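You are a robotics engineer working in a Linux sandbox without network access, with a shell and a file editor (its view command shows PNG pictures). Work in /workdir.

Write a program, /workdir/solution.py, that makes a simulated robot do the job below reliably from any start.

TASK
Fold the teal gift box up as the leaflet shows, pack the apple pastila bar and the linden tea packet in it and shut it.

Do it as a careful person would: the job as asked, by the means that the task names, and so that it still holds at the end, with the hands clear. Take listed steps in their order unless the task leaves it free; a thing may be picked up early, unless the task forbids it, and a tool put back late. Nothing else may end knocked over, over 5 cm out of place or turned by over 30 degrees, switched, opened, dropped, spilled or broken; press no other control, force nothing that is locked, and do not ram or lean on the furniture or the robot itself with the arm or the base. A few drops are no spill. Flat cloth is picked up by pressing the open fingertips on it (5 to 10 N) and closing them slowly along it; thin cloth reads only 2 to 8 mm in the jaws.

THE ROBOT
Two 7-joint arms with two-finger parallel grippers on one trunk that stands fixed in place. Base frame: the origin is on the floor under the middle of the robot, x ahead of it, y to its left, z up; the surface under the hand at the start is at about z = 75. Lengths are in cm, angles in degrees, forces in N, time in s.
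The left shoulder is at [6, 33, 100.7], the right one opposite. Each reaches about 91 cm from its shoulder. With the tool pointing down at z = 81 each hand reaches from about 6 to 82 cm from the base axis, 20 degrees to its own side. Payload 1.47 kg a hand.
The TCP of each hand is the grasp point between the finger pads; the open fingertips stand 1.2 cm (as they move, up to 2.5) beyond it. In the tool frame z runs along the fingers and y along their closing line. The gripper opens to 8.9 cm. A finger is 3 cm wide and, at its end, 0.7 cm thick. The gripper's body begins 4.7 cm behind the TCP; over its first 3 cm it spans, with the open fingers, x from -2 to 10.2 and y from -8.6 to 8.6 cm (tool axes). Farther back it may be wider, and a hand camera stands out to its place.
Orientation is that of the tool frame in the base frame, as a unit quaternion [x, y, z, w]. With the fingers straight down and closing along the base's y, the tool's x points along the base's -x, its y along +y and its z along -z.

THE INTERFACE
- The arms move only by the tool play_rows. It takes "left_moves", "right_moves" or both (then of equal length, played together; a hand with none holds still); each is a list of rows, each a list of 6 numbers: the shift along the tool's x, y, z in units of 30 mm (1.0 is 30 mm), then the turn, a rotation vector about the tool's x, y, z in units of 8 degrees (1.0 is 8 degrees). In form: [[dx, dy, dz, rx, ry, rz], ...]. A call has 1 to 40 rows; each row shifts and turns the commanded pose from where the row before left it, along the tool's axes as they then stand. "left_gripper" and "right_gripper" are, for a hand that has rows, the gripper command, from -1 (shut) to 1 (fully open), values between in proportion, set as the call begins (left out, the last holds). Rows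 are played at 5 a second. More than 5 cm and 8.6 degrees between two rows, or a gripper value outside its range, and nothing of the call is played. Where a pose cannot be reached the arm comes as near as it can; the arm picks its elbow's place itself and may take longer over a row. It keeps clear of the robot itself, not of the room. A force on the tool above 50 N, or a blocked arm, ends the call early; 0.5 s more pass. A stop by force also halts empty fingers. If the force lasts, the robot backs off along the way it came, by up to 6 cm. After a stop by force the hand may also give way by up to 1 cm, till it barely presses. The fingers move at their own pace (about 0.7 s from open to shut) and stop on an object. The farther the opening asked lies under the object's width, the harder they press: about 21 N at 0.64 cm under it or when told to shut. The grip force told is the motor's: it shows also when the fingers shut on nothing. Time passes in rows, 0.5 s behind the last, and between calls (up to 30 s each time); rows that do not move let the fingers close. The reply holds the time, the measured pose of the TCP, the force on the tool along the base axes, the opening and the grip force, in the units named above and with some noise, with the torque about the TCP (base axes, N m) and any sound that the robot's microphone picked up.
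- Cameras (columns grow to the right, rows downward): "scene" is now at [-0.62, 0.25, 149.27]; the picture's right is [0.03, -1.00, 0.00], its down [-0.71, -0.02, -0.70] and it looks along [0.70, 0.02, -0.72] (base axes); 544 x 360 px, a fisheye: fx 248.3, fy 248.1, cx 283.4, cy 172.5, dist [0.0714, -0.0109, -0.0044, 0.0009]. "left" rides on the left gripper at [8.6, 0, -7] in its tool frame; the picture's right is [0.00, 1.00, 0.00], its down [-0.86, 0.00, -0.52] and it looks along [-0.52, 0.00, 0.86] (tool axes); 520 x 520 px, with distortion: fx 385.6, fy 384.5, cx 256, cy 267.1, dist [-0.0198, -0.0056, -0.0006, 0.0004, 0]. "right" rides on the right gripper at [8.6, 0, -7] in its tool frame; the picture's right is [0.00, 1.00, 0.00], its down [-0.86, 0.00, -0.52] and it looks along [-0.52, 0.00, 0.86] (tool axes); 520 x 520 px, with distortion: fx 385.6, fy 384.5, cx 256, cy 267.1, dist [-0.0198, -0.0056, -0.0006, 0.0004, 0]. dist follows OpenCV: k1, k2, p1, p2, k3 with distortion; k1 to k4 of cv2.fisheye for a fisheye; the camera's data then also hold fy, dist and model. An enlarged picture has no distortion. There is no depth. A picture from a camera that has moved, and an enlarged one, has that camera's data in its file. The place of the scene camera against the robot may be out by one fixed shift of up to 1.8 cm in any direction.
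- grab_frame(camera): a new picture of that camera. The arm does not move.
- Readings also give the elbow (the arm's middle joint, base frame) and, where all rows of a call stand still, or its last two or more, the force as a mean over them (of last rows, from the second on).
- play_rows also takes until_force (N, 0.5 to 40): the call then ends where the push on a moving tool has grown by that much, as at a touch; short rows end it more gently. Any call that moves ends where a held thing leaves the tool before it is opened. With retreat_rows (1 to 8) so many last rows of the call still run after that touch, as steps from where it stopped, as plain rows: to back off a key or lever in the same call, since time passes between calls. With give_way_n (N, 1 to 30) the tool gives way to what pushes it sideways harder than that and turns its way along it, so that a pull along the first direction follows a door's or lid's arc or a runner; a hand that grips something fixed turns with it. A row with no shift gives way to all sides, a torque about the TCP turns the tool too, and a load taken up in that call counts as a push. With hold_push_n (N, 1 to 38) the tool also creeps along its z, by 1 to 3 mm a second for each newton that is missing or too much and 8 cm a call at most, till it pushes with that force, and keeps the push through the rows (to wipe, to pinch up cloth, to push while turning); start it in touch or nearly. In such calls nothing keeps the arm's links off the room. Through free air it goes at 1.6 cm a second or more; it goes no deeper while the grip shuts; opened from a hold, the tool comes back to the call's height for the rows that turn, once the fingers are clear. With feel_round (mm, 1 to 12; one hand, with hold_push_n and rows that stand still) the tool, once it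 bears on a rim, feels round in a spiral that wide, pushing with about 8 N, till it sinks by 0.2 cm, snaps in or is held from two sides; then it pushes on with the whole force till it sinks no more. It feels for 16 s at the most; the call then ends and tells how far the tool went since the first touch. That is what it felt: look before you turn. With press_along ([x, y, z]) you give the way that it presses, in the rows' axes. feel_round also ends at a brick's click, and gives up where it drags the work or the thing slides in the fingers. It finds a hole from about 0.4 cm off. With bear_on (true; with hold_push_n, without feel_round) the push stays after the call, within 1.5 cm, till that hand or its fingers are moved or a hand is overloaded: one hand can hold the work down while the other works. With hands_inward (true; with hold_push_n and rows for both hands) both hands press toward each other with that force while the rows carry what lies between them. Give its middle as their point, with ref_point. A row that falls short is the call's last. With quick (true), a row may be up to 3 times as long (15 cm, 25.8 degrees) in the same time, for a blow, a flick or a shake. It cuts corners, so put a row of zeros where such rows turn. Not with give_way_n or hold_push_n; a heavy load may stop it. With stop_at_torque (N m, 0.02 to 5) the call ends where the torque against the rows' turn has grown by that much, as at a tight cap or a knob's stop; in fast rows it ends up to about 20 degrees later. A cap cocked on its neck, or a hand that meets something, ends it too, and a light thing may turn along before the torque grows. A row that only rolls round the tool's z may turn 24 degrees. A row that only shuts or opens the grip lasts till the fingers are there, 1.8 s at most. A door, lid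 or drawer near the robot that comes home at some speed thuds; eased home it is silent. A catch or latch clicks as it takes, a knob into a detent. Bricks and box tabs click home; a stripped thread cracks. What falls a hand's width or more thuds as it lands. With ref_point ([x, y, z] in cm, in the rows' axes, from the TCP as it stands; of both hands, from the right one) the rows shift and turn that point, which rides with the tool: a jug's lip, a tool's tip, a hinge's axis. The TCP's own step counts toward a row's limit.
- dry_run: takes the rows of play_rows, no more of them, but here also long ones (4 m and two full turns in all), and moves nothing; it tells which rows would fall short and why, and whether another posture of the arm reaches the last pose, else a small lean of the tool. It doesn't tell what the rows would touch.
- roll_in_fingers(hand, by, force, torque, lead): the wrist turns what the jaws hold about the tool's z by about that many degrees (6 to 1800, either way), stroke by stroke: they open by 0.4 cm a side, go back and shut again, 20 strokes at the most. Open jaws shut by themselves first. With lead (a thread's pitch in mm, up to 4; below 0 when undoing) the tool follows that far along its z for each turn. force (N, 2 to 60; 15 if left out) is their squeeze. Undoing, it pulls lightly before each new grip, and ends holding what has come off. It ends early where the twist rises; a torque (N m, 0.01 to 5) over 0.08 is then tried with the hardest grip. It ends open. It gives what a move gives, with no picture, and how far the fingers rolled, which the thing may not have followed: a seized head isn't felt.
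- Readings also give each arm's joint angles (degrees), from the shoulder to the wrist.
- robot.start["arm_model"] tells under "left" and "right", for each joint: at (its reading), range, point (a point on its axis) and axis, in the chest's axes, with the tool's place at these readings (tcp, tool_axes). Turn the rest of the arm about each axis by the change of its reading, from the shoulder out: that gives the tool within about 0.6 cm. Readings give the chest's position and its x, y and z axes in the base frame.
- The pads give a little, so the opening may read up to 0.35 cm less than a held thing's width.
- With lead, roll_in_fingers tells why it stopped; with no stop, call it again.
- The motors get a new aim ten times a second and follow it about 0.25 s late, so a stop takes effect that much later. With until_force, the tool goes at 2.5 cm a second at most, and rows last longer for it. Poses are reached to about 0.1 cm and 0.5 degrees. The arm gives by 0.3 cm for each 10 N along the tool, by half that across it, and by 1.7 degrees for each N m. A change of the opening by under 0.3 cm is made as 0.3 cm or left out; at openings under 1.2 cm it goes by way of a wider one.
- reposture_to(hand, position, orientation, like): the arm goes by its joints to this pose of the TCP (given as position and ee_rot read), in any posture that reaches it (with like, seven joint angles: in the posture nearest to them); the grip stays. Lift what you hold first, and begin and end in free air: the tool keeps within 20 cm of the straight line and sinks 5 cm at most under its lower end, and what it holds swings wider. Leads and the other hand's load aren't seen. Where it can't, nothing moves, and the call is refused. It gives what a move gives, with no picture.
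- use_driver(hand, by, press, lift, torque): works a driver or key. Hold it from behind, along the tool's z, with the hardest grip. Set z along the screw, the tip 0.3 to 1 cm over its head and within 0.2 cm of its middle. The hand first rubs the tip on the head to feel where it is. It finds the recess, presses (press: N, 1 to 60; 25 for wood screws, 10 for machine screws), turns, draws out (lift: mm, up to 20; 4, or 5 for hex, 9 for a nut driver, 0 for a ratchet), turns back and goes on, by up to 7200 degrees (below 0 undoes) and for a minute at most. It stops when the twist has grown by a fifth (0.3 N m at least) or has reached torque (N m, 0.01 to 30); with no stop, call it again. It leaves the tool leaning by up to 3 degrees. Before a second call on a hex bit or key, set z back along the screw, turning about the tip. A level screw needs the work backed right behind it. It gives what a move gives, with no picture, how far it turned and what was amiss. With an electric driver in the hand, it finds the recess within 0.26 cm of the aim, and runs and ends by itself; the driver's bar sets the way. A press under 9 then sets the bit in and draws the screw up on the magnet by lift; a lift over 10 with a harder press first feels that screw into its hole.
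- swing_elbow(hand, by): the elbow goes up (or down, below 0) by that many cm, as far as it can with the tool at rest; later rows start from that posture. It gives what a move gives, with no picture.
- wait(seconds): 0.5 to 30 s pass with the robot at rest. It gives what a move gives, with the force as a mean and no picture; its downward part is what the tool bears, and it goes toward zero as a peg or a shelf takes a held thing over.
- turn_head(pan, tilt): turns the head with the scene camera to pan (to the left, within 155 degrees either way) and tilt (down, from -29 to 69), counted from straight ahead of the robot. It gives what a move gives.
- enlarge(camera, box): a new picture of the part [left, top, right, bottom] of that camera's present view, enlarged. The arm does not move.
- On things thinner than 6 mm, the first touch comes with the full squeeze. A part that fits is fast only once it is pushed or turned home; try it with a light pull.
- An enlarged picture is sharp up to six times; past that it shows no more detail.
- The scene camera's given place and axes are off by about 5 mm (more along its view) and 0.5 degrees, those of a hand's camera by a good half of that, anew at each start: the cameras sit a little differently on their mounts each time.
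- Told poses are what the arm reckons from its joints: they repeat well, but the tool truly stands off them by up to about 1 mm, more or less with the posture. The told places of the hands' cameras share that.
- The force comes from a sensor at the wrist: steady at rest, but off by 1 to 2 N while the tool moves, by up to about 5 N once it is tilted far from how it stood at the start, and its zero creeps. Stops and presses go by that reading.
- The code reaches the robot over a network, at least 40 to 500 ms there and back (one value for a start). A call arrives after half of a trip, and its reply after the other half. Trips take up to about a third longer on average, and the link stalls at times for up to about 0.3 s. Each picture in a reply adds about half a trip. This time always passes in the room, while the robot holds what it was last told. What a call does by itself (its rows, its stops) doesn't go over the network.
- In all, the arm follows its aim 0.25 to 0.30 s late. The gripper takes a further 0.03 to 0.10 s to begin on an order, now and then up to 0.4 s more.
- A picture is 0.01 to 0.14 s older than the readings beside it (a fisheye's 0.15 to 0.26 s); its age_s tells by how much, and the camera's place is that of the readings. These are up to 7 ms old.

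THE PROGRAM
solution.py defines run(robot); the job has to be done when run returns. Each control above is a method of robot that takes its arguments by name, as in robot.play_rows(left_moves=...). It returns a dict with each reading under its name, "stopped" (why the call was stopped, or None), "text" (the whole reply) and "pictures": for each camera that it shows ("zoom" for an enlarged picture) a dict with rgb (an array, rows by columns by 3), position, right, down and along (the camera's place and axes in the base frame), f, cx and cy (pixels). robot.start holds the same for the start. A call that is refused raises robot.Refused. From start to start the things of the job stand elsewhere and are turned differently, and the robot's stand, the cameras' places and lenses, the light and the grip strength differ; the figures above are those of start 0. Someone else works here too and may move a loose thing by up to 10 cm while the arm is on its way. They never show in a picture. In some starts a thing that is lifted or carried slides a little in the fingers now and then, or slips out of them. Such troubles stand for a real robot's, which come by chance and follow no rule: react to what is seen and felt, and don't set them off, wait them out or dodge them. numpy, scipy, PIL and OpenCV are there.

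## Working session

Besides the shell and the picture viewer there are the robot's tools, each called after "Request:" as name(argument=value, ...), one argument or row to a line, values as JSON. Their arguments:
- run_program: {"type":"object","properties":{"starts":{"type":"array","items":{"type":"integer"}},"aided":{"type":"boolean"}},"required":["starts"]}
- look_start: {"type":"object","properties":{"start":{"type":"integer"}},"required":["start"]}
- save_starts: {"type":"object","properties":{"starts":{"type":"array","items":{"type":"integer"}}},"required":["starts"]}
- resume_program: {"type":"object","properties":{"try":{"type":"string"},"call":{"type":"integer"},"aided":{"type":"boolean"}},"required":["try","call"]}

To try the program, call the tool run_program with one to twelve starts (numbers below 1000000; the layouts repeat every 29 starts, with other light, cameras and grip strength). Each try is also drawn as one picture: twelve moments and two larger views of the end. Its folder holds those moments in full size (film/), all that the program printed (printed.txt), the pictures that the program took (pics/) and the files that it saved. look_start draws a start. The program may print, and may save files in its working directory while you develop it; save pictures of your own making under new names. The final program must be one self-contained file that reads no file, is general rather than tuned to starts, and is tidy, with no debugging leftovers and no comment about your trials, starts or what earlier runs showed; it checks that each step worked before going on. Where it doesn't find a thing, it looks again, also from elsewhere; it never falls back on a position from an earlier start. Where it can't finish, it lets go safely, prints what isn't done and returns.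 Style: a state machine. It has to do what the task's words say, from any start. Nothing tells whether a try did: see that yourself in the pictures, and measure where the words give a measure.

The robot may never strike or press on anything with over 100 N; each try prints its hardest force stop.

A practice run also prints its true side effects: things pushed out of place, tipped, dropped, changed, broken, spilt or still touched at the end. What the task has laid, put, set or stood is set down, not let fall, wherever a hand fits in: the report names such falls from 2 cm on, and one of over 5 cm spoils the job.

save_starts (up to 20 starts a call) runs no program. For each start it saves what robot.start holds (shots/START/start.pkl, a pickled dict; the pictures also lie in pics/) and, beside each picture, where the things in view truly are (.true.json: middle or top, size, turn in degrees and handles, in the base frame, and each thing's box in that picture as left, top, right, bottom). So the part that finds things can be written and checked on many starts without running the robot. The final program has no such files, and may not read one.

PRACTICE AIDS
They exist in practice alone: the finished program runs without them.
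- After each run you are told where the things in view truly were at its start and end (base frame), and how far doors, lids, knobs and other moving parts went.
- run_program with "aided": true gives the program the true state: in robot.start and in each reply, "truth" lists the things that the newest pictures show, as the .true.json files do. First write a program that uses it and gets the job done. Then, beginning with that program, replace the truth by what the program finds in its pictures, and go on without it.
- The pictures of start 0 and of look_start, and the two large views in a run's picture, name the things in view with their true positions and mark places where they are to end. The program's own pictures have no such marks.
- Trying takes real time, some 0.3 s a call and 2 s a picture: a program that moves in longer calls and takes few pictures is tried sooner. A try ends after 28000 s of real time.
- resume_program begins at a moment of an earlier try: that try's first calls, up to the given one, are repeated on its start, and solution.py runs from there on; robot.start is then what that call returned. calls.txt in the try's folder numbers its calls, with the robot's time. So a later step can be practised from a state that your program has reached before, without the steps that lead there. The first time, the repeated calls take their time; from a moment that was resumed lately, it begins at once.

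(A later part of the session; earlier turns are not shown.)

```bash
cd /workdir; cat src/d_arms.py src/e_eyes.py src/f_poses.py
```

```text
# ---------------------------------------------------------------- the arms

FULL_WIDTH = 8.9
HAND_CAMERA, HAND_SIGHT = np.array([8.6, 0, -7]), unit([-0.52, 0, 0.86])
BALL = 1.42 * UP  # the middle of the rounded end that the shut fingers make, in the tool frame


def fingertip(width=0.0):
    """The point between the fingertips, in the tool frame."""
    return (np.sqrt(5.5 ** 2 - (width / 2 - 0.9) ** 2) - 3.0) * UP


def pad_tip(axes, toward, width):
    """The end of the pad of the finger that lies toward a direction, in the tool frame."""
    return fingertip(width) + np.sign(axes[:, 1] @ toward) * width / 2 * EY


def pointing(along, camera):
    """Tool axes with the fingers along a direction and the camera on a given side."""
    z = unit(along)
    x = unit(camera - z * (camera @ z))
    return np.column_stack([x, np.cross(z, x), z])


def leaning(lean, camera):
    """Tool axes with the fingers down and the hand leaning toward x and y by a pair of angles."""
    return pointing(-np.tan(np.radians(vec(lean))) - UP, camera)


def posed(point, axes, local=fingertip()):
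    """The pose that puts a point of the tool frame at a place."""
    return vec(point) - axes @ local, axes


class Chain:
    """The kinematics of one arm."""

    def __init__(self, start, hand):
        model = start["arm_model"][hand]
        chest, origin = np.array(start["chest axes"]).T, np.array(start["chest position"])
        self.at, self.range = np.array(model["at"]), np.array(model["range"])
        self.points = np.array(model["point"]) @ chest.T + origin
        self.axes = [unit(chest @ axis) for axis in model["axis"]]
        self.tool = chest @ model["tcp"] + origin, chest @ np.array(model["tool_axes"]).T

    def solve(self, pose, joints):
        """Joint angles near the given ones for a pose, and how far they miss it."""
        for _ in range(60):
            link, pivots, axes = (np.zeros(3), np.eye(3)), [], []
            for point, axis, change in zip(self.points, self.axes, joints - self.at):
                pivots.append(link[0] + link[1] @ point)
                axes.append(link[1] @ axis)
                link = turned(link, pivots[-1], axes[-1], change)
            tool = compose(link, self.tool)
            error = np.r_[pose[0] - tool[0], 20 * np.radians(rotvec(pose[1] @ tool[1].T))]
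            if np.abs(error).max() < 0.02:
                break
            slopes = np.r_[np.cross(axes, tool[0] - pivots).T, 20 * np.array(axes).T]
            step = np.degrees(slopes.T @ np.linalg.solve(slopes @ slopes.T + 2 * np.eye(6), error))
            joints = joints + step * min(1, 15 / np.abs(step).max())
            joints[:6] = np.clip(joints[:6], self.range[:6, 0] + 3, self.range[:6, 1] - 3)
        return joints, np.abs(error).max()


class Arms:
    """Moves the hands through poses of the base frame and keeps the latest readings."""

    def __init__(self, robot):
        self.robot, self.reading, self.clicks = robot, robot.start, 0
        self.chains = {hand: Chain(robot.start, hand) for hand in SIDE}
        self.aim = {hand: self.pose(hand) for hand in SIDE}

    def call(self, control, **arguments):
        reply = getattr(self.robot, control)(**arguments)
        if "left_position" in reply:
            self.reading = reply
        self.clicks += str(reply.get("heard")).count("click")
        return reply

    def pose(self, hand):
        axes = Rotation.from_quat(self.reading[hand + "_ee_rot"]).as_matrix()
        return np.array(self.reading[hand + "_position"], float), axes

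    def force(self, hand):
        return np.array(self.reading.get(hand + "_mean force", self.reading[hand + "_ft_force"]))

    def width(self, hand):
        return self.reading[hand + "_gripper_width"]

    def joints(self, hand):
        return np.array(self.reading[hand + "_joint angles"], float)

    def reaches(self, hand, pose):
        """Whether the arm gets to a pose with a little to spare."""
        outward = unit(pose[0] - self.chains[hand].points[0])
        return self.chains[hand].solve(shifted(pose, 1.5 * outward), self.joints(hand))[1] < 0.05

    def subdivide(self, ways, step, turn):
        """Cuts the hands' ways into equally many poses that lie at most a row apart."""
        last, poses = {hand: self.aim[hand] for hand in ways}, {hand: [] for hand in ways}
        for i in range(max(map(len, ways.values()))):
            goals = {hand: way[min(i, len(way) - 1)] for hand, way in ways.items()}
            legs = {hand: (goal[0] - last[hand][0], rotvec(last[hand][1].T @ goal[1]))
                    for hand, goal in goals.items()}
            count = int(max(max(np.linalg.norm(shift) / step, np.linalg.norm(twist) / turn)
                            for shift, twist in legs.values()) - 1e-6) + 1
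            for hand, (shift, twist) in legs.items():
                poses[hand] += [(last[hand][0] + t * shift, last[hand][1] @ from_rotvec(t * twist))
                                for t in np.arange(1, count + 1) / count]
            last = goals
        return poses

    def play(self, ways, width=None, step=3.0, turn=7.0, still=0, **options):
        """Takes each hand through its poses. Tells whether an expected touch ended the move."""
        poses = self.subdivide(ways, step, turn)
        poses = {hand: way + way[-1:] * still for hand, way in poses.items()}
        while any(poses.values()):
            for hand, way in poses.items():
                steps = map(relative, [self.aim[hand], *way], way[:40])
                options[hand + "_moves"] = [[*map(float, np.r_[p / 3, rotvec(r) / 8])] for p, r in steps]
                if width is not None:
                    options[hand + "_gripper"] = min(1.0, 2 * width / FULL_WIDTH - 1)
            reply = self.call("play_rows", **options)
            short = "out of reach" in reply["text"]
            for hand, way in poses.items():
                goal = way[:40][-1]
                lost = reply["stopped"] or short or "hold_push_n" in options
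                self.aim[hand] = self.pose(hand) if lost else goal
                if short and np.linalg.norm(self.pose(hand)[0] - goal[0]) > 2:
                    raise Failed(f"the {hand} hand fell short of its aim")
            if not reply["stopped"]:
                poses = {hand: way[40:] for hand, way in poses.items()}
            elif "until_force" in options and "as was asked" in reply["text"]:
                return True
            elif "left the tool" not in reply["text"]:
                raise Failed(f"the move was stopped: {reply['stopped']}")
            elif "hold_push_n" in options:
                break
            else:
                row = int(re.search(r"stopped in row (\d+)", reply["text"]).group(1))
                rest = {hand: way[min(row, len(way) - 1):] for hand, way in poses.items()}
                poses = self.subdivide(rest, step, turn)
        return False

    def route(self, hand, goal):
        """A straight way to a pose, rolling the way round that the wrist's last joint allows."""
        start = self.aim[hand]
        bend = np.cross(start[1][:, 2], goal[1][:, 2])
        angle = np.degrees(np.arctan2(np.linalg.norm(bend), start[1][:, 2] @ goal[1][:, 2]))
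        swing = bend / (np.linalg.norm(bend) + 1e-12) * angle
        short = rotvec((from_rotvec(swing) @ start[1]).T @ goal[1])[2]
        ways = []
        for roll in (short, short - np.copysign(360, short)):
            count = int(max(np.hypot(roll, angle) / 7.5, np.linalg.norm(goal[0] - start[0]) / 4)) + 1
            way = [(start[0] + t * (goal[0] - start[0]), from_rotvec(t * swing) @ start[1] @ spin(UP, t * roll))
                   for t in np.arange(1, count + 1) / count]
            joints, excess = self.joints(hand), 0
            for pose in way[2::3] + way[-1:]:
                joints = self.chains[hand].solve(pose, joints)[0]
                excess = max(excess, abs(joints[6]) - 168)
            if excess <= 0:
                return way
            ways.append((excess, way))
        return min(ways, key=lambda way: way[0])[1]

    def travel(self, goals, width=None, still=0):
        self.play({hand: self.route(hand, goal) for hand, goal in goals.items()}, width, 4.5, 8.2, still)

    def shift(self, hand, by):
        """Shifts a hand, whatever it was aimed at, and takes where it ends as its aim."""
        self.play({hand: [shifted(self.aim[hand], by)]}, step=2.5, still=1)
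        self.aim[hand] = self.pose(hand)

    def grip(self, hands, width):
        self.play({hand: [self.aim[hand]] for hand in hands}, width, still=3)

    def press(self, hand, force, rows=6, **options):
        """Pushes straight down on what lies just under the fingers."""
        down = [*map(float, -self.aim[hand][1][2])]
        self.play({hand: [self.aim[hand]]}, still=rows, hold_push_n=force, press_along=down, **options)

    def wait(self, seconds):
        self.call("wait", seconds=seconds)


# ---------------------------------------------------------------- looking

TABLE_HEIGHT = 75.0
WORK_AREA = np.array([58.0, 0.0, TABLE_HEIGHT])
HEAD_TILT = 52
FRONT_FACE = 1.9  # by so much the table's blue front seems to lengthen its top


class Eyes:
    """Takes pictures and keeps the model of the box in step with them."""

    def __init__(self, arms):
        self.arms, self.scene = arms, None
        self.box = dict.fromkeys([*PANELS, *sum(LENS_ERRORS.values(), []), "yaw"], 0.0)
        self.box.update(zip("xyz", WORK_AREA))

    def face(self, pan=0):
        self.arms.call("turn_head", pan=pan, tilt=HEAD_TILT)
        self.arms.wait(0.5)
        picture = self.arms.call("grab_frame", camera="scene")["pictures"]["scene"]
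        self.scene = View(picture)

    def zoom(self, point, half):
        """A close view from the head of what lies within half cm of a point."""
        rows, columns = self.scene.rgb.shape[:2]
        radius = min(half * self.scene.scale(point, self.box), rows / 2 - 1)
        centre = np.clip(self.scene.project(point, self.box), radius, [columns - radius, rows - radius])
        box = [int(v) for v in np.r_[centre - radius, centre + radius]]
        return View(self.arms.call("enlarge", camera="scene", box=box)["pictures"]["zoom"])

    def from_hand(self, hand):
        picture = self.arms.call("grab_frame", camera=hand)["pictures"][hand]
        return View(picture, hand, self.arms.pose(hand)[1])

    def view_from_above(self, hand, target, camera=EX, lean=25, distance=46):
        """Takes a hand to where its camera looks at a point, and takes a picture."""
        axes = leaning(-lean * camera, camera)
        self.arms.travel({hand: posed(target - distance * axes @ HAND_SIGHT, axes, HAND_CAMERA)}, FULL_WIDTH, 3)
        return self.from_hand(hand)

    @staticmethod
    def agreement(view, state, names=None):
        on_edge, in_sight = Edges(view, state).search(0.4).support(names)
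        return on_edge / max(in_sight, 40 if names is None else 6)

    def find_blank(self):
        for pan in (0, 25, -25):
            self.face(pan)
            self.box = match_box(self.scene, self.box, range(0, 360, 4), 40)
            view = self.zoom(compose(box_frame(self.box), (7 * EY, np.eye(3)))[0], 30)
            self.box = fit([view], self.box, {"x": 3, "y": 3, "yaw": 5}, (2.5, 1.5, 1.0, 0.6, 0.4))
            if self.agreement(view, self.box) > 0.6:
                if pan:
                    self.face()
                return
        raise Failed("the flat box is not to be seen")

    def calibrate(self, hand):
        """Sets the head's camera right by the flat blank, seen from three sides by a hand's."""
        target = compose(box_frame(self.box), (4 * EY, np.eye(3)))[0]
        side = SIDE[hand] * EY
        views = [self.view_from_above(hand, target, camera, lean)
                 for camera, lean in ((side, 5), (EX, 25), (-side, 35))]
        self.arms.travel({hand: parked(hand, self.box)})
        head_view = self.zoom(target, 30)
        loose, reaches = {"x": 3, "y": 3, "yaw": 3}, (3, 2, 1, 0.5)
        by_head, state = fit([head_view], self.box, loose, reaches), fit(views, self.box, loose, reaches)
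        if np.linalg.norm(box_frame(by_head)[0] - box_frame(self.box)[0]) > 0.6:
            raise Failed("the flat box moved while it was looked at")
        for key, error in zip("xy", LENS_ERRORS["scene"]):
            state[error] += state[key] - by_head[key]
        spread = {**loose, "z": 0.5, **dict(zip(LENS_ERRORS["scene"], [1.5] * 3 + [0.5] * 3)),
                  **dict.fromkeys(LENS_ERRORS[hand], 0.3)}
        state = fit([*views, head_view], state, spread, (1, 0.6, 0.4, 0.3, 0.3, 0.3))
        if min(self.agreement(view, state) for view in (*views, head_view)) < 0.6:
            raise Failed("the views of the flat box do not agree")
        self.box = state

    def map_table(self):
        """A plan of the table, where on it nothing else stands, and the x of its near edge."""
        plan = Plan(self.scene, self.box, vec([*WORK_AREA[:2], self.box["z"]]), 70, 1.0)
        top = np.uint8(plan.image(np.maximum(self.scene.table, self.scene.teal > TEAL_LEVEL)) > 0.5)
        top = cv2.morphologyEx(top, cv2.MORPH_CLOSE, np.ones((3, 3)))
        column, row = plan.cells(box_frame(self.box)[0])
        depths = top[row - 20:row + 21, column::-1].argmin(1)
        return plan, top, self.box["x"] - np.median(depths) + FRONT_FACE

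    def track(self, folds, slack):
        """Looks at the box and updates the model's place and the named folds.

        Each fold comes with the angle that it should have, or with a range of those that it may have.
        """
        ranges = {name: angles for name, angles in folds.items() if isinstance(angles, range)}
        self.box.update({name: np.median(angles) for name, angles in folds.items()})
        rims = np.concatenate(outlines(self.box))
        view = self.zoom((rims.min(0) + rims.max(0)) / 2, 25)
        place = {"x": 0.7, "y": 0.7, "yaw": 2}

        def settle(state):
            if ranges:
                state = fit([view], state, place)
            for name, angles in ranges.items():
                state = max(({**state, name: a} for a in angles), key=lambda s: Edges(view, s).search(0.6).score())
            return fit([view], state, {**place, **dict.fromkeys(folds, slack)})

        state = settle(self.box)
        if self.agreement(view, state) < 0.7:
            other = settle(match_box(view, self.box, range(-40, 41, 4), 12))
            state = max(state, other, key=lambda s: self.agreement(view, s))
        if self.agreement(view, state) < 0.4:
            raise Failed("the box does not look as it should")
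        self.box = state
        return view

    def find_packet(self, packet, view, centre, half):
        level = vec([*centre[:2], self.box["z"]])
        found = match_packet(view, self.box, packet, level, half)
        if found is not None:
            packet.place, packet.yaw = vec([*found[:2], level[2]]), found[2]
        return found is not None

    def seek_packet(self, packet):
        """Looks for a packet where it last was, then all over the table, then through the hands' cameras."""
        spots = [WORK_AREA + y * EY for y in (35, -35, 0, 60, -60)]
        for spot in spots if packet.place is None else [packet.place, *spots]:
            if self.find_packet(packet, self.zoom(spot, 25), spot, 35):
                return
        for spot in spots[:3]:
            hand = LEFT if spot[1] > 0 else RIGHT
            found = self.find_packet(packet, self.view_from_above(hand, spot), spot, 35)
            self.arms.travel({hand: parked(hand, self.box)})
            if found:
                return
        raise Failed(f"the {packet.name} is not to be seen")


def parked(hand, state):
    """Where a hand waits, out of the way and out of the head's view of the work."""
    return np.array([34, 48 * SIDE[hand], state["z"] + 27]), leaning((0, 0), EX)


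# ---------------------------------------------------------------- hand poses in the box frame

FRONT_HINGE = np.array([0, -WALL_Y, HALF_CARD])
BACK_HINGE = np.array([0, WALL_Y, HALF_CARD])
LID_HINGE = np.array([0, WALL_Y, 6.46])
SCOOP_WIDTH, PINCH_WIDTH, SADDLE_WIDTH = 6.2, 5.2, 4.3


def sweep(pose_for, *stops):
    """The poses for arguments that run through some stops in small steps."""
    stops = np.array(stops, float).reshape(len(stops), -1)
    return [pose_for(*arguments) for start, end in zip(stops, stops[1:])
            for arguments in np.linspace(start, end, int(np.abs(end - start).max() / 7) + 2)[1:]]


def by_pad(point, toward, lean, camera, width):
    """Open jaws that lean toward a direction, with the tip of the finger on that side at a point."""
    axes = leaning(lean * toward, camera)
    return posed(point, axes, pad_tip(axes, toward, width))


def by_front_edge(x, lean, camera, angle=0, drop=0.0, gap=0.0, width=3.5):
    """The outer pad at a gap from the front wall's edge, its lowest point by drop under that edge.

    The hand leans along the wall, away from its camera.
    """
    axes = spin(np.cross(camera, UP), lean) @ leaning((0, -5), camera)
    point = FRONT_HINGE + x * EX + FRONT_HEIGHT * ray(-EY, angle) - gap * EY
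    return posed(point + (1.5 * cos_sin(lean)[1] - drop) * UP, axes, pad_tip(axes, -EY, width))


def on_front_wall(x, angle, lean, camera):
    """Jaws over the front wall as it stands at an angle, the hand leaning along the wall."""
    axes = spin(EX, 90 - angle) @ leaning((lean, 0), camera)
    return posed(FRONT_HINGE + x * EX + 3.9 * ray(-EY, angle), axes)


def behind_back_wall(radius, angle, lean, camera):
    """Shut fingers against the outside of the back wall as it stands at an angle."""
    point = BACK_HINGE + radius * ray(EY, angle) + 1.3 * ray(EY, angle - 90)
    return posed(point, leaning((0, lean), camera), BALL)


def by_ear(side, end, outward, inward, lean, height=1.4):
    """Shut fingers near an ear, counted from its hinge: along the wall, and into the box."""
    return posed((side * (8.5 + outward), end * (5.5 - inward), height), leaning((side * lean, 0), -EY))


def wing_grip(side, lid, fold):
    """Jaws on a wing of the lid. The lid's angle counts from level and wide open."""
    along, inward = ray(EY, lid), ray(EY, lid + 90)
    across = np.array(cos_sin(fold)) @ [side * EX, inward]
    c, s = cos_sin(55)
    point = LID_HINGE + side * LID_X * EX + 6 * along + 2.3 * across
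    return posed(point, pointing(-c * across - s * along, s * across - c * along))


def wing_pinch(side, lid, x, gap, width):
    """Jaws round the lid's side, the inner pad at a gap from the lid."""
    along, inward = ray(EY, lid), ray(EY, lid + 90)
    c, s = cos_sin(28)
    axes = pointing(-c * side * EX - s * along, s * side * EX - c * along)
    return posed(LID_HINGE + side * x * EX + 5.2 * along + gap * inward, axes, pad_tip(axes, inward, width))


def behind_tuck(lid, fold, radius):
    """The right hand's shut fingers against the outside of the tuck flap."""
    point = LID_HINGE + LID_LENGTH * ray(EY, lid) + radius * ray(EY, lid + fold) + 1.3 * ray(EY, lid + fold - 90)
    return posed(point + EX, leaning((0, 10), -EX), BALL)


def astride_tuck(lid, fold, tilt=0):
    """The right hand's open jaws astride the tuck flap's crease, which keeps the flap folded."""
    skew = 15
    radius = (SADDLE_WIDTH - 0.36) * cos_sin(fold / 2 + skew)[1] / cos_sin(fold)[1]
    axes = spin(EX, -skew - tilt) @ pointing(ray(EY, lid + fold) - ray(EY, lid), -EX)
    point = LID_HINGE + (LID_LENGTH - radius) * ray(EY, lid) - HALF_CARD * ray(EY, lid + 90)
    return posed(point, axes, pad_tip(axes, EY, SADDLE_WIDTH))


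def backstop(gap):
    """The left hand's shut fingers behind the back wall, so that the box cannot slide."""
    return posed((0, WALL_Y + 1.15 + gap, 3), pointing((-0.5, -0.55, -0.72), EX), BALL)


def glide(state, *stops):
    """The states that the box passes on its way through stops of x, y and yaw."""
    states = [state]
    for x, y, yaw in stops:
        start = states[-1]
        change = np.array([x - start["x"], y - start["y"], wrap(yaw - start["yaw"])])
        count = int(np.abs(change / [2, 2, 5]).max()) + 1
        states += [{**start, **{k: start[k] + d * i / count for k, d in zip(("x", "y", "yaw"), change)}}
                   for i in range(1, count + 1)]
    return states[1:]
```

```bash
cd /workdir; sed -n 1,330p src/g_job.py
```

```text
# ---------------------------------------------------------------- the job

class Workbench:
    """The moves that the steps of the job share. Poses are in the box frame unless said otherwise."""

    def __init__(self, robot):
        self.arms = Arms(robot)
        self.eyes = Eyes(self.arms)

    @property
    def box(self):
        return self.eyes.box

    def in_base(self, pose):
        return compose(box_frame(self.box), pose)

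    def aim(self, hand):
        return relative(box_frame(self.box), self.arms.aim[hand])

    def where(self, hand, local=fingertip()):
        position, axes = relative(box_frame(self.box), self.arms.pose(hand))
        return position + axes @ local

    def force(self, hand):
        return self.arms.force(hand) @ box_frame(self.box)[1]

    def move(self, hand, *way, **options):
        return self.arms.play({hand: [self.in_base(pose) for pose in way]}, **options)

    def move_both(self, way, **options):
        """Moves both hands, each along the way that a function gives for its side."""
        self.arms.play({hand: [self.in_base(pose) for pose in way(s)] for hand, s in SIDE.items()}, **options)

    def travel(self, hand, pose, width=None, still=0):
        self.arms.travel({hand: self.in_base(pose)}, width, still)

    def roll(self, hand, point, axis, angle, **options):
        """Turns a hand, with what it holds, about an axis."""
        steps = np.linspace(0, angle, int(abs(angle) / 6) + 2)[1:]
        self.move(hand, *[turned(self.aim(hand), point, axis, a) for a in steps], **options)

    def withdraw(self, hand, by):
        self.arms.shift(hand, -by * self.arms.aim[hand][1][:, 2])

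    def release(self, hand, width=3.5, by=7):
        self.arms.grip([hand], width)
        self.withdraw(hand, by)

    def park(self, *hands):
        self.arms.travel({hand: parked(hand, self.box) for hand in hands})

    def look(self, folds=None, slack=8):
        return self.eyes.track(folds or {}, slack)

    def reachable(self, hand, leans, pose_for):
        """The first of some leans with which a hand gets to a pose."""
        for lean in leans:
            if self.arms.reaches(hand, self.in_base(pose_for(lean))):
                return lean
        raise Failed(f"the box is out of the {hand} hand's reach")

    def check_grip(self, hand, least, most, thing):
        if not least <= self.arms.width(hand) <= most:
            raise Failed(f"the {hand} hand does not hold the {thing}")

    def feel(self, hand, direction, force, stride, thing):
        """Steps along a direction till the hand pushes that way with about a force."""
        for _ in range(8):
            felt = -self.force(hand) @ direction
            if felt > 0.8 * force:
                return
            step = stride if felt < 0.4 * force else 0.05 * (force - felt)
            self.move(hand, shifted(self.aim(hand), step * direction), step=0.2, still=2)
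        raise Failed(f"{thing} was not felt")

    def hold_down(self, hand, pose, force):
        """Presses on the floor of the box from a pose just over it, and stays pressing."""
        self.move(hand, pose, step=2)
        self.arms.press(hand, force, bear_on=True)
        if self.force(hand)[2] < force / 3:
            raise Failed("the floor of the box is not held down")

    def take_front_wall(self, hand, x, lean, camera, angle=88):
        """Grips the front wall as a handle and turns it to an angle."""
        pose = on_front_wall(x, self.box["front"] + 2, lean, camera)
        self.travel(hand, shifted(pose, 5 * ray(-EY, self.box["front"])), 4)
        self.move(hand, pose, step=2)
        self.arms.grip([hand], 0)
        self.check_grip(hand, 0.12, 0.6, "front wall")
        self.move(hand, on_front_wall(x, angle, lean, camera), still=1)

    def carry_box(self, hand, *stops):
        """Slides the box over the table by the wall that a hand holds."""
        grip, states = self.aim(hand), glide(self.box, *stops)
        self.arms.play({hand: [compose(box_frame(state), grip) for state in states]}, still=2)
        self.eyes.box = states[-1]

    def grasp_pose(self, packet):
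        """The pose, in the base frame, for taking a packet by its long sides."""
        along = spin(UP, wrap(packet.yaw, 180))[:, 0]
        return posed(packet.place + 0.55 * UP, leaning((0, 0), along), fingertip(packet.size[1]))

    def pick(self, packet):
        """Takes a packet up from the table, and tells with which hand."""
        hand, width = LEFT if packet.place[1] > 0 else RIGHT, packet.size[1]
        for _ in range(4):
            expected = packet.place
            self.arms.travel({hand: shifted(self.grasp_pose(packet), 9 * UP)}, FULL_WIDTH, 2)
            if not self.eyes.find_packet(packet, self.eyes.from_hand(hand), expected, 20):
                view = self.eyes.view_from_above(hand, expected, distance=36)
                if not self.eyes.find_packet(packet, view, expected, 25):
                    raise Failed(f"the {packet.name} is not where it was")
            elif np.linalg.norm(packet.place - expected) < 1.5:
                break
        grasp = self.grasp_pose(packet)
        self.arms.travel({hand: shifted(grasp, 3 * UP)}, width + 2.5)
        if self.arms.play({hand: [grasp]}, step=1, until_force=6):
            raise Failed(f"a finger met something beside the {packet.name}")
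        self.arms.grip([hand], width - 0.35)
        self.arms.play({hand: [shifted(grasp, 1.5 * UP)]}, step=1, still=1)
        self.check_packet(hand, packet)
        return hand

    def check_packet(self, hand, packet):
        self.check_grip(hand, packet.size[1] - 0.25, packet.size[1] + 0.4, packet.name)

    def lower(self, hand, depth):
        """Lowers a hand till what it holds touches, at most by a depth."""
        goal = shifted(self.arms.aim[hand], -depth * UP)
        return self.arms.play({hand: [goal]}, step=0.25, until_force=4)


class Job(Workbench):
    """The state machine. Each state does one step, checks it, and gives the state that follows."""

    STEPS = {
        "survey": "finding the box",
        "make_room": "making room round the box",
        "raise_front": "raising the front wall",
        "crease_front": "creasing the front wall",
        "raise_back": "raising the back wall",
        "crease_back": "creasing the back wall",
        "turn_box": "turning the box",
        "fold_ears": "folding the ears in",
        "lock_sides": "rolling the side walls over into their slots",
        "pack": "packing",
        "fold_wings": "folding the lid's wings",
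        "shut_lid": "shutting the lid",
    }
    TRIES = 3

    def __init__(self, robot):
        super().__init__(robot)
        self.tea = Packet("linden tea packet", "yellow", (8.5, 5.2, 1.8))
        self.bar = Packet("apple pastila bar", "red", (11.0, 4.0, 1.8))
        self.table_edge = None
        self.side = 1  # the lid first swings to the robot's left (1) or right (-1)
        self.packed, self.locked = [], []

    @property
    def carrier(self):
        """The hand that takes the box by its front wall."""
        return HAND[-self.side]

    @property
    def helper(self):
        return HAND[self.side]

    def way_aside(self):
        """Back from the leaflet, then round till the lid points to the helper's side."""
        x = max(44, self.table_edge + 9.5)
        return (x, self.box["y"], self.box["yaw"]), (x, -8 * self.side, 90 - 90 * self.side)

    def last_stop(self):
        """Between the arms, with the lid toward the robot."""
        return max(48, self.table_edge + 8), 0, 90

    def run(self, state="survey"):
        failures = Counter()
        while state:
            try:
                state = self.enter(state)
            except (Failed, self.arms.robot.Refused) as trouble:
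                print(f"Trouble in {self.STEPS[state]}: {trouble}.")
                failures[state] += 1
                self.let_go()
                if failures[state] == self.TRIES:
                    undone = list(self.STEPS.values())[list(self.STEPS).index(state):]
                    print("Not done: " + ", ".join(undone) + ".")
                    return
        print("The box is folded, packed and shut.")

    def enter(self, state):
        return getattr(self, state)()

    def let_go(self):
        """Frees both hands and takes them out of the way."""
        for hand in SIDE:
            try:
                self.arms.aim[hand] = self.arms.pose(hand)
                if np.linalg.norm(self.arms.aim[hand][0] - parked(hand, self.box)[0]) > 3:
                    self.release(hand, self.arms.width(hand) + 2, 9)
                    self.park(hand)
            except (Failed, self.arms.robot.Refused) as trouble:
                print(f"The {hand} hand is not clear: {trouble}.")

    # -------- getting ready

    def survey(self):
        self.arms.travel({hand: parked(hand, self.box) for hand in SIDE}, FULL_WIDTH)
        self.eyes.find_blank()
        self.eyes.calibrate(LEFT if self.box["y"] > 0 else RIGHT)
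        self.table_edge = self.eyes.map_table()[2]
        return "make_room"

    def make_room(self):
        """Moves each packet that the box or a hand would sweep over to a free place."""
        self.side = 1 if cos_sin(self.box["yaw"])[0] > 0 else -1
        for packet in (self.tea, self.bar):
            self.eyes.seek_packet(packet)
            goal = self.free_place(packet)
            if np.linalg.norm(goal - packet.place) > 1.5:
                hand = self.pick(packet)
                self.arms.play({hand: [shifted(self.arms.aim[hand], goal - packet.place)]}, step=2.5, still=1)
                self.check_packet(hand, packet)
                self.lower(hand, 2)
                self.release(hand, packet.size[1] + 2, 10)
                packet.place = goal
                self.park(hand)
        return "raise_front"

    def free_place(self, packet):
        """The nearest place for a packet that is on bare table, within reach and out of the way."""
        plan, top, _ = self.eyes.map_table()
        unswept = np.ones_like(top)
        first = glide(self.box, *self.way_aside())
        second = glide(first[-1], self.last_stop())
        for state in (self.box, *first):
            for outline in outlines(state):
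                cv2.fillConvexPoly(unswept, plan.cells(outline), 0)
        for state in second:
            cv2.circle(unswept, plan.cells(box_frame(state)[0]).tolist(), 23, 0, -1)
        for state, lane in ((first[-1], 41 * EY), (second[-1], 35 * EX), (second[-1], -35 * EX)):
            origin, axes = box_frame(state)
            cv2.line(unswept, plan.cells(origin).tolist(), plan.cells(origin + axes @ lane).tolist(), 0, 7)
        radius = np.linalg.norm(packet.size[:2]) / 2
        room = cv2.distanceTransform(unswept, cv2.DIST_L2, 5) - radius
        if room[tuple(plan.cells(packet.place)[::-1])] > 1.5:
            return packet.place
        cv2.circle(top, plan.cells(packet.place).tolist(), int(radius) + 3, 1, -1)
        shoulder = self.arms.chains[LEFT if packet.place[1] > 0 else RIGHT].points[0]
        stretch = np.linalg.norm((plan.points - shoulder)[..., :2], axis=2)
        free = (room > 3) & (cv2.distanceTransform(top, cv2.DIST_L2, 5) > radius + 2) & (np.abs(stretch - 50) < 15)
        if not free.any():
            raise Failed(f"there is no free place for the {packet.name}")
        return min(plan.points[free], key=lambda point: np.linalg.norm(point - packet.place))

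    # -------- the front and back walls

    def raise_front(self):
        """One hand holds the floor down; the other lifts the front wall by its edge and grips it."""
        side, hand = self.side, self.carrier
        x, camera = -2.5 * side, side * EX
        self.look({"front": range(0, 61, 3)})
        if cos_sin(self.box["yaw"])[1] > -0.3:
            spot, facing, leans = (x, 0.5, 1.3), camera, [(0, 45), (-30 * side, 45)]
        else:
            spot, facing, leans = (-6 * side, 1.5, 1.3), EY, [(-30 * side, 14), (-40 * side, 0), (-50 * side, 0)]
        lean = self.reachable(self.helper, leans, lambda lean: posed(spot, leaning(lean, facing)))
        hold = posed(spot, leaning(lean, facing))
        seen = box_frame(self.box)[0]
        self.travel(self.helper, shifted(hold, 6 * UP), 0)
        self.look()
        if np.linalg.norm(box_frame(self.box)[0] - seen) > 3:
            self.park(self.helper)
            return "make_room"
        self.hold_down(self.helper, hold, 35)

        lean = self.reachable(hand, (0, 15, 30, 40), lambda lean: by_front_edge(x, lean, camera))
        by_edge = partial(by_front_edge, x, lean, camera)
        for _ in range(3):
            if self.box["front"] < 16:
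                self.lift_edge(hand, by_edge)
                self.look({"front": range(0, 46, 3)})
        angle = self.box["front"]
        if angle < 16:
            raise Failed("the front wall's edge does not come up")

        self.travel(hand, by_edge(angle, -2, gap=1), 3.5)
        self.move(hand, by_edge(angle, 1.3, gap=0.8), step=1.5)
        self.move(hand, *[by_edge(a, np.interp(a, (angle, 60), (1.3, 0.9))) for a in np.linspace(angle, 88, 10)],
                  step=0.5)
        grip = on_front_wall(x, 90, -side * lean, camera)
        self.move(hand, shifted(grip, 1.4 * EY), step=0.5, still=1)
        self.move(hand, grip, width=0, step=0.3, still=4)
        self.check_grip(hand, 0.12, 0.6, "front wall")
        self.withdraw(self.helper, 10)
        self.park(self.helper)
        self.arms.shift(hand, 0.04 * self.force(hand)[2] * UP)
        self.look({"front": 90})
        self.carry_box(hand, *self.way_aside())
        return "crease_front"

    def lift_edge(self, hand, by_edge):
        """Presses a pad against the front wall's edge, drags that up by friction, and lets it go."""
        push, width = 20, 6
        self.travel(hand, by_edge(drop=-4, gap=0.8, width=width), width)
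        self.move(hand, by_edge(drop=-0.2, gap=0.8, width=width), step=2, still=2)
        self.feel(hand, -UP, 4, 0.2, "the table")
        stages = np.linspace(self.box["front"], 46, 4)
        for start, end in zip(stages, stages[1:]):
            self.feel(hand, EY, push, 0.4, "the edge of the front wall")
            arc = [FRONT_HEIGHT * (ray(-EY, a) - ray(-EY, start)) for a in np.linspace(start, end, 11)[1:]]
            self.move(hand, *[shifted(self.aim(hand), step) for step in arc], still=2)
            if -self.force(hand)[1] < 3:
                break
            push *= 0.8
        self.move(hand, shifted(self.aim(hand), -1.5 * EY), by_edge(drop=-4.6, gap=1, width=width), step=1, still=1)

    def crease_front(self):
        """Folds the front wall far over, so that it stands nearly upright when it has sprung back."""
        hand = self.carrier
        if self.arms.width(hand) > 0.6:
            self.look({"front": self.box["front"]}, 20)
            self.take_front_wall(hand, 0, 0, self.side * EX, 90)
        self.look({"front": 90})
        self.roll(hand, FRONT_HINGE, EX, -64)
        self.arms.wait(10)
```

```bash
cd /workdir; sed -n 331,640p src/g_job.py; ls runs | tail -8; cat runs/072_start19/printed.txt; nproc; free -g
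```

```text
        self.roll(hand, FRONT_HINGE, EX, 72)
        self.release(hand, 4, 6)
        self.look({"front": 80, ("front ear", 1): -8, ("front ear", -1): -8})
        if self.box["front"] < 68:
            raise Failed("the front wall does not stay up")
        return "raise_back"

    def raise_back(self):
        """Tips the blank to get a finger under its far end, and swings that up."""
        hand, holder, camera = self.helper, self.carrier, self.side * EX
        rest = self.box["front"]

        def scoop(y, z):
            return by_pad((0, y, z), EY, 52, camera, 6)

        def swing(radius, angle):
            return scoop(*(BACK_HINGE + radius * ray(EY, angle))[1:])

        self.take_front_wall(holder, 0, 0, camera, 90)
        self.look({"front": 90})
        self.travel(hand, scoop(34, 5), 6)
        tipped = self.tip_blank(holder, rest - 38)
        self.move(hand, scoop(32, 1), scoop(25, 1), step=1.5)
        self.roll(holder, FRONT_HINGE, EX, tipped - rest, still=2)
        self.box.update(floor=0, front=rest)
        self.release(holder, 4, 5)
        self.hold_floor(holder)
        self.move(hand, *sweep(swing, (19.3, 0), (19.3, 96), (19.3, 45)), swing(28, 40), step=2)
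        self.look({"back": range(0, 61, 4), "front": rest, "lid": 0})
        if self.box["back"] < 25:
            raise Failed("the back wall did not come up")
        return "crease_back"

    def tip_blank(self, hand, angle):
        """Turns the front wall outward till its crease has lifted the blank's far end; tells the wall's angle."""
        turned_to = 90
        for _ in range(5):
            self.roll(hand, FRONT_HINGE, EX, turned_to - angle, still=2)
            self.look({"floor": range(15), "front": angle + 8}, 4)
            if 3.5 < self.box["floor"] < 7.5:
                return angle
            turned_to, angle = angle, angle + self.box["floor"] - 5.5
        raise Failed("the blank does not tip")

    def hold_floor(self, hand):
        hold = posed((0, -2, 1.4), leaning((0, -20), -EY), fingertip(5))
        self.travel(hand, backed(hold, 9), 5)
        self.hold_down(hand, hold, 22)

    def crease_back(self):
        """Pushes the back wall far over with shut fingers, while the other hand holds the floor."""
        hand, holder, rest = self.helper, self.carrier, self.box["back"]
        push = partial(behind_back_wall, camera=self.side * EX)
        self.arms.grip([hand], 0)
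        self.move(hand, push(28, rest - 6, 65), push(20, rest - 6, 65), step=2)
        self.move(hand, *sweep(push, (20, rest - 6, 65), (20, 82, 60), (4.8, 84, 50), (4.8, 160, 45)), step=1.5)
        self.arms.wait(10)
        self.move(hand, *sweep(push, (4.8, 160, 45), (4.8, 70, 48)), step=1.5)
        self.move(hand, push(15, 15, 55), push(22, 22, 45))
        self.park(hand)
        self.withdraw(holder, 12)
        self.look({"back": range(40, 91, 4), "lid": range(-45, 1, 5), "front": self.box["front"],
                   ("back ear", 1): -8, ("back ear", -1): -8})
        if self.box["back"] < 65:
            raise Failed("the back wall does not stay up")
        return "turn_box"

    def turn_box(self):
        hand = self.carrier
        self.take_front_wall(hand, 0, 0, self.side * EX)
        self.look({"front": 88})
        self.carry_box(hand, self.last_stop())
        self.release(hand, 4, 8)
        self.look({"front": 81, "back": self.box["back"], "lid": self.box["lid"]})
        if np.abs((self.box["x"], self.box["y"], self.box["yaw"] % 360) - np.array(self.last_stop())).max() > 4:
            raise Failed("the box did not come along")
        return "fold_ears"

    # -------- the ears and the side walls

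    def hold_by_front(self, side):
        """The hand of one side holds the box by that end of its front wall."""
        self.take_front_wall(HAND[side], 4.5 * side, 18 * side, side * EX)

    def fold_ears(self):
        for side in (self.side, -self.side):
            hand, holder = HAND[side], HAND[-side]
            self.hold_by_front(-side)
            self.arms.shift(holder, -0.6 * UP)
            self.look({"front": 88})
            for end, name in ((-1, "front ear"), (1, "back ear")):
                push = [by_ear(side, end, *spot) for spot in
                        ((3.2, -1, 48), (2.2, 1, 48), (0.4, 3, 44), (-1.8, 3.6, 30), (-3, 3.1, 27))]
                self.travel(hand, by_ear(side, end, 9, -3, 48, 8), 0)
                self.move(hand, by_ear(side, end, 8, -3, 48), by_ear(side, end, 3.5, -3, 48), step=2)
                self.move(hand, *push, step=1)
                self.arms.wait(3)
                self.move(hand, by_ear(side, end, -1.8, 3.6, 27), by_ear(side, end, 0.5, 3.2, 40),
                          by_ear(side, end, 4, 3, 48), by_ear(side, end, 7, 3, 48, 6), step=1.5)
                self.box[name, side] = 89
            self.arms.shift(hand, 5 * UP)
            self.release(holder, 3, 8)
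            self.look({"front": 81, "back": self.box["back"], ("front ear", side): 89, ("back ear", side): 89})
        return "lock_sides"

    def lock_sides(self):
        for side in (-self.side, self.side):
            if side in self.locked:
                continue
            self.travel(HAND[side], posed((20 * side, 0, 12), leaning((20 * side, 0), -EY)))
            if self.locked:
                self.hold_by_front(-side)
            else:
                self.clamp_ears(-side)
            self.look({"front": self.box["front"]})
            self.bend_side(side)
            self.roll_side_in(side)
            self.click_side(side)
            self.locked.append(side)
            self.box.update({("outer", side): 90, ("top", side): 93, ("inner", side): 86})
            self.look({"front": 90, "back": 90, "lid": self.box["lid"]}, 3)
        self.park(LEFT, RIGHT)
        return "pack"

    def clamp_ears(self, side):
        """Grips both ears of one side from above."""
        hand, pose = HAND[side], posed((8.5 * side, 0.3, 2.9), leaning((0, 0), -EY))
        self.travel(hand, shifted(pose, 6 * UP), 3)
        self.move(hand, pose, step=2)
        self.arms.grip([hand], 0)
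        self.check_grip(hand, 0.12, 0.8, "ears")

    def square_walls(self, hand):
        """Drags the clamped ears down, which draws the front and back walls upright."""
        for _ in range(8):
            self.arms.shift(hand, -min(0.9, self.where(hand)[2] - 0.7) * UP)
            if self.where(hand)[2] < 1 or self.force(hand)[2] > 38:
                break
        self.arms.shift(hand, 0.05 * (self.force(hand)[2] - 8) * UP)

    def bend_side(self, side):
        """Tips the box to get a finger under a side wall, swings that up and bends its top over."""
        hand, holder, out = HAND[side], HAND[-side], side * EX

        def scoop(point):
            return by_pad(point, out, 52, -EY, SCOOP_WIDTH)

        self.roll(holder, -SIDE_X * out, -side * EY, 8, still=2)
        self.travel(hand, scoop(25 * out + 4 * UP), SCOOP_WIDTH)
        self.move(hand, scoop(25 * out + UP), scoop(19.3 * out + UP), step=1.5)
        self.roll(holder, -SIDE_X * out, -side * EY, -8)
        self.move(hand, *[scoop(SIDE_X * out + HALF_CARD * UP + 10.5 * ray(out, a)) for a in np.linspace(5, 90, 14)],
                  step=1.5)
        self.move(hand, *[scoop(8.5 * out + 6.95 * UP + 4.2 * ray(out, a)) for a in np.linspace(90, 165, 11)], step=1)
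        self.move(hand, *[scoop(x * out + z * UP) for x, z in ((7, 10), (12, 10.5), (21, 10))], step=2)

    def roll_side_in(self, side):
        """Rolls a side wall over its ears with the jaws astride it, squeezes it and drags its tabs down."""
        hand, out = HAND[side], side * EX

        def astride(x, z, lean, width=3.5):
            axes = leaning(lean * out, -EY)
            return posed(x * out + z * UP, axes, pad_tip(axes, out, width))

        self.move(hand, astride(21, 5, 52), width=3.5, still=2)
        self.move(hand, astride(17, 4.6, 52), astride(12, 5.3, 52), step=1.5)
        self.move(hand, astride(10, 5.6, 52), astride(9.2, 5.6, 45), astride(9.1, 5.5, 28), astride(9.1, 5.3, 12),
                  step=0.4, turn=3, still=2)
        if not self.locked:
            self.square_walls(HAND[-side])
        self.arms.clicks = 0
        self.move(hand, astride(9.1, 5, 0), astride(9.1, 2.8, 0), astride(9.05, 1, 0), step=0.4, turn=3, still=2)
        self.release(HAND[-side], 3, 8)
        for width in (2.4, 1.5, 0):
            self.move(hand, astride(9.05, 1, 0, max(width, 1)), width=width, step=0.3, still=4)
        self.check_grip(hand, 0.7, 1.3, "folded side wall")
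        self.arms.press(hand, 30)
        self.arms.shift(hand, 0.03 * (self.force(hand)[2] - 10) * UP)
        self.release(hand, 3, 7)

    def click_side(self, side):
        """Presses on top of a side wall, till both its tabs have clicked into their slots."""
        hand = HAND[side]
        for y in (0, 2.8, -2.8):
            pose = posed((8.3 * side, y, 7), leaning((0, 0), -EY))
            self.move(hand, shifted(pose, UP), width=0, still=3)
            self.move(hand, pose)
            self.arms.press(hand, 36, 12)
            self.withdraw(hand, 4)
            if self.arms.clicks >= 2:
                return
        raise Failed("the side wall's tabs did not click in")

    # -------- packing

    def pack(self):
        """Lays the tea across the floor and the bar along the box on top of it."""
        for packet in (self.tea, self.bar):
            if packet in self.packed:
                continue
            self.look()
            self.eyes.seek_packet(packet)
            hand = self.pick(packet)
            side, width = SIDE[hand], packet.size[1]
            axes = leaning((0, 0), -EY if packet is self.tea else side * EX)
            level = 0.85 + sum(other.size[2] for other in self.packed)

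            def holding(x, z):
                return posed((x, 0, z), axes, fingertip(width))

            self.travel(hand, holding(20 * side, 2.5))
            self.check_packet(hand, packet)
            self.move(hand, holding(18 * side, 9), holding(0, 9), step=2.5, still=1)
            self.check_packet(hand, packet)
            self.lower(hand, 9.5 - level)
            if self.where(hand, fingertip(width))[2] > level + 1:
                raise Failed(f"the {packet.name} did not go down into the box")
            self.release(hand, width + 0.7, 13)
            self.park(hand)
            self.packed.append(packet)
        return "fold_wings"

    # -------- the lid

    def look_at_lid(self, angle, slack=8, **more):
        """The lid's angle, counted from level and wide open."""
        self.look({"lid": angle - 90, **more}, slack)
        return 90 + self.box["lid"]

    def fold_wings(self):
        """Both hands fold the wings half way by gripping them, then pinch them flat on the lid."""
        lid = self.look_at_lid(90 + self.box["lid"])
        self.arms.travel({hand: self.in_base(backed(wing_grip(s, lid, 0), 7)) for hand, s in SIDE.items()}, 5)
        self.move_both(lambda s: [wing_grip(s, lid, 0)], step=2)
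        self.arms.grip(SIDE, 0)
        for hand in SIDE:
            self.check_grip(hand, 0.12, 0.6, "lid's wing")
        self.move_both(lambda s: [wing_grip(s, lid + (76 - lid) * t, 85 * t) for t in np.linspace(0, 1, 12)[1:]], still=2)
        self.move_both(lambda s: [wing_grip(s, 76 - 8 * t, 85 - 37 * t) for t in np.linspace(0, 1, 6)[1:]], still=1)
        self.arms.grip(SIDE, 3)
        self.move_both(lambda s: [backed(wing_grip(s, 68, 48), 7)])
        self.box.update({("wing", s): 43 for s in HAND})
        lid = self.look_at_lid(lid + 4)

        self.move_both(lambda s: [wing_pinch(s, lid, 16, 3.1, PINCH_WIDTH)], width=PINCH_WIDTH)
        self.move_both(lambda s: [wing_pinch(s, lid, 4.8, 3.1, PINCH_WIDTH)], step=0.7, still=1)
        self.move_both(lambda s: [wing_pinch(s, lid, 4.8, 0.45, 0.6)], width=0, step=0.7, still=3)
        for hand in SIDE:
            self.check_grip(hand, 0.55, 1.2, "folded wing")
        self.arms.wait(10)
        self.unpinch(RIGHT, lid)
        self.move(LEFT, *[wing_pinch(1, a, 4.8, 0.45, 0.6) for a in np.linspace(lid, 115, 9)], still=2)
        self.box.update({("wing", 1): 172, ("wing", -1): 103})
        return "shut_lid"

    def unpinch(self, hand, lid):
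        self.move(hand, wing_pinch(SIDE[hand], lid, 5.2, 3.1, PINCH_WIDTH), width=PINCH_WIDTH, step=0.7, still=2)
        self.move(hand, wing_pinch(SIDE[hand], lid, 20, 3.1, PINCH_WIDTH), step=1.5)

    def shut_lid(self):
        """Creases the tuck flap, keeps it folded while the lid comes down, and presses the lid home."""
        lid = self.look_at_lid(112, 4)
        above = shifted(behind_tuck(lid, -35, 4), 5 * UP)
        self.move(RIGHT, wing_pinch(-1, lid, 20, 3, 0), width=0)
        self.travel(RIGHT, shifted(above, -14 * EX))
        self.move(RIGHT, above, behind_tuck(lid, -35, 4))
        self.move(RIGHT, *[behind_tuck(lid, a, 3.8) for a in np.linspace(-20, 120, 17)], step=1, still=2)
        self.move(RIGHT, *[behind_tuck(lid, a, 4.2) for a in np.linspace(120, 30, 9)], step=1.5)
        self.move(RIGHT, backed(astride_tuck(lid, 122), 5), step=1.5)
        self.arms.grip([RIGHT], SADDLE_WIDTH)
        self.move(RIGHT, astride_tuck(lid, 100), step=0.6, still=2)

        self.unpinch(LEFT, lid)
        self.travel(LEFT, shifted(backstop(3), 16 * EX + 3 * UP), 0)
        self.move(LEFT, backstop(3))
        self.move(LEFT, backstop(0), step=1)
        self.move(RIGHT, astride_tuck(lid, 122), step=0.6, still=2)
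        self.move(RIGHT, *[astride_tuck(a, 122) for a in np.linspace(lid, 157, 13)], step=0.6, turn=4, still=1)
        self.move(RIGHT, *[astride_tuck(157 + 6 * t, 122, 35 * t) for t in np.linspace(0, 1, 6)], step=0.6, turn=6)
        self.move(RIGHT, *[astride_tuck(163 + 17 * t, 122, 35 + 30 * t) for t in np.linspace(0, 1, 6)],
                  step=0.5, turn=6, still=3)
        self.arms.shift(RIGHT, 4 * UP)
        self.move(LEFT, backstop(3), shifted(backstop(3), 16 * EX + 6 * UP))
        self.park(LEFT)
        self.move(RIGHT, posed((0, -3.5, 9), leaning((-10, 0), -EX)), width=0, still=3)
        self.arms.press(RIGHT, 15, 15)
        self.withdraw(RIGHT, 8)
        self.park(RIGHT)
        self.box.update({("wing", 1): 90, ("wing", -1): 90, "tuck": 90})
        if self.look_at_lid(180) < 172:
            raise Failed("the lid does not stay shut")
        return None


def run(robot):
    Job(robot).run()
067_start5
068_start5
069_start5
070_start5
071_start5
072_start15
072_start19
072_start2

#0 survey t0: 
#13 make_room t24: w4.01 w4.01 
#27 raise_front t47: <28 a0.96 e-0.12,0.11,0.1> <30 a0.94 e-0.04,0.12,-0.4> <48 a0.91 e-0.03,0.09,-0.4> w0.31 <57 a0.94 e-0.05,0.04,-0.3> 
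#58 crease_front t111: <59 a0.86 e-0.00,0.07,-0.4> <65 a0.95 e-0.07,0.06,-0.4 Lfe-8/-16> 
#65 raise_back t131: w0.27 <70 a0.95 e-0.06,0.05,-0.3> <73 a0.96 e-0.10,0.08,-0.2 tilt4.6/5> <83 a0.96 e-0.10,0.03,-0.5> 
#83 crease_back t171: [91 stop: stopped in row 3 (left hand): the held thing left the tool; the comman] <93 a0.92 e-0.04,0.09,-0.3> 
#93 turn_box t206: w0.27 <98 a0.61 e-0.01,0.46,-0.8 F85/88> <102 a0.93 e-0.04,-0.02,-0.4> 
#102 fold_ears t223: w0.27 <108 a0.89 e-0.05,-0.01,-0.3> <122 a0.80 e-0.08,0.03,-0.4> w0.27 <128 a0.78 e-0.04,-0.06,-0.6> <142 a0.84 e-0.05,-0.03,-0.3> 
#142 lock_sides t317: w0.31 <147 a0.77 e-0.08,-0.02,-0.2> w0.92 [176 heard click, click] <178 a0.86 e-0.12,-0.08,-0.6 lid-25/-27> w0.31 <184 a0.44 e0.13,-0.49,-0.3 tilt0.0/3> w0.92 [201 heard click, click] <209 a0.76 e0.05,-0.04,-0.2> 
#210 pack t450: <211 a0.74 e0.09,-0.03,-0.6> w5.13 [219 stop: stopped in row 10 (right hand): the held thing left the tool; the comm] w4.79 Trouble in packing: the right hand does not hold the linden tea packet.
Not done: packing, folding the lid's wings, shutting the lid.
real 1414s
2
               total        used        free      shared  buff/cache   available
Mem:               3           0           3           0           0           3
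Swap:              0           0           0
```

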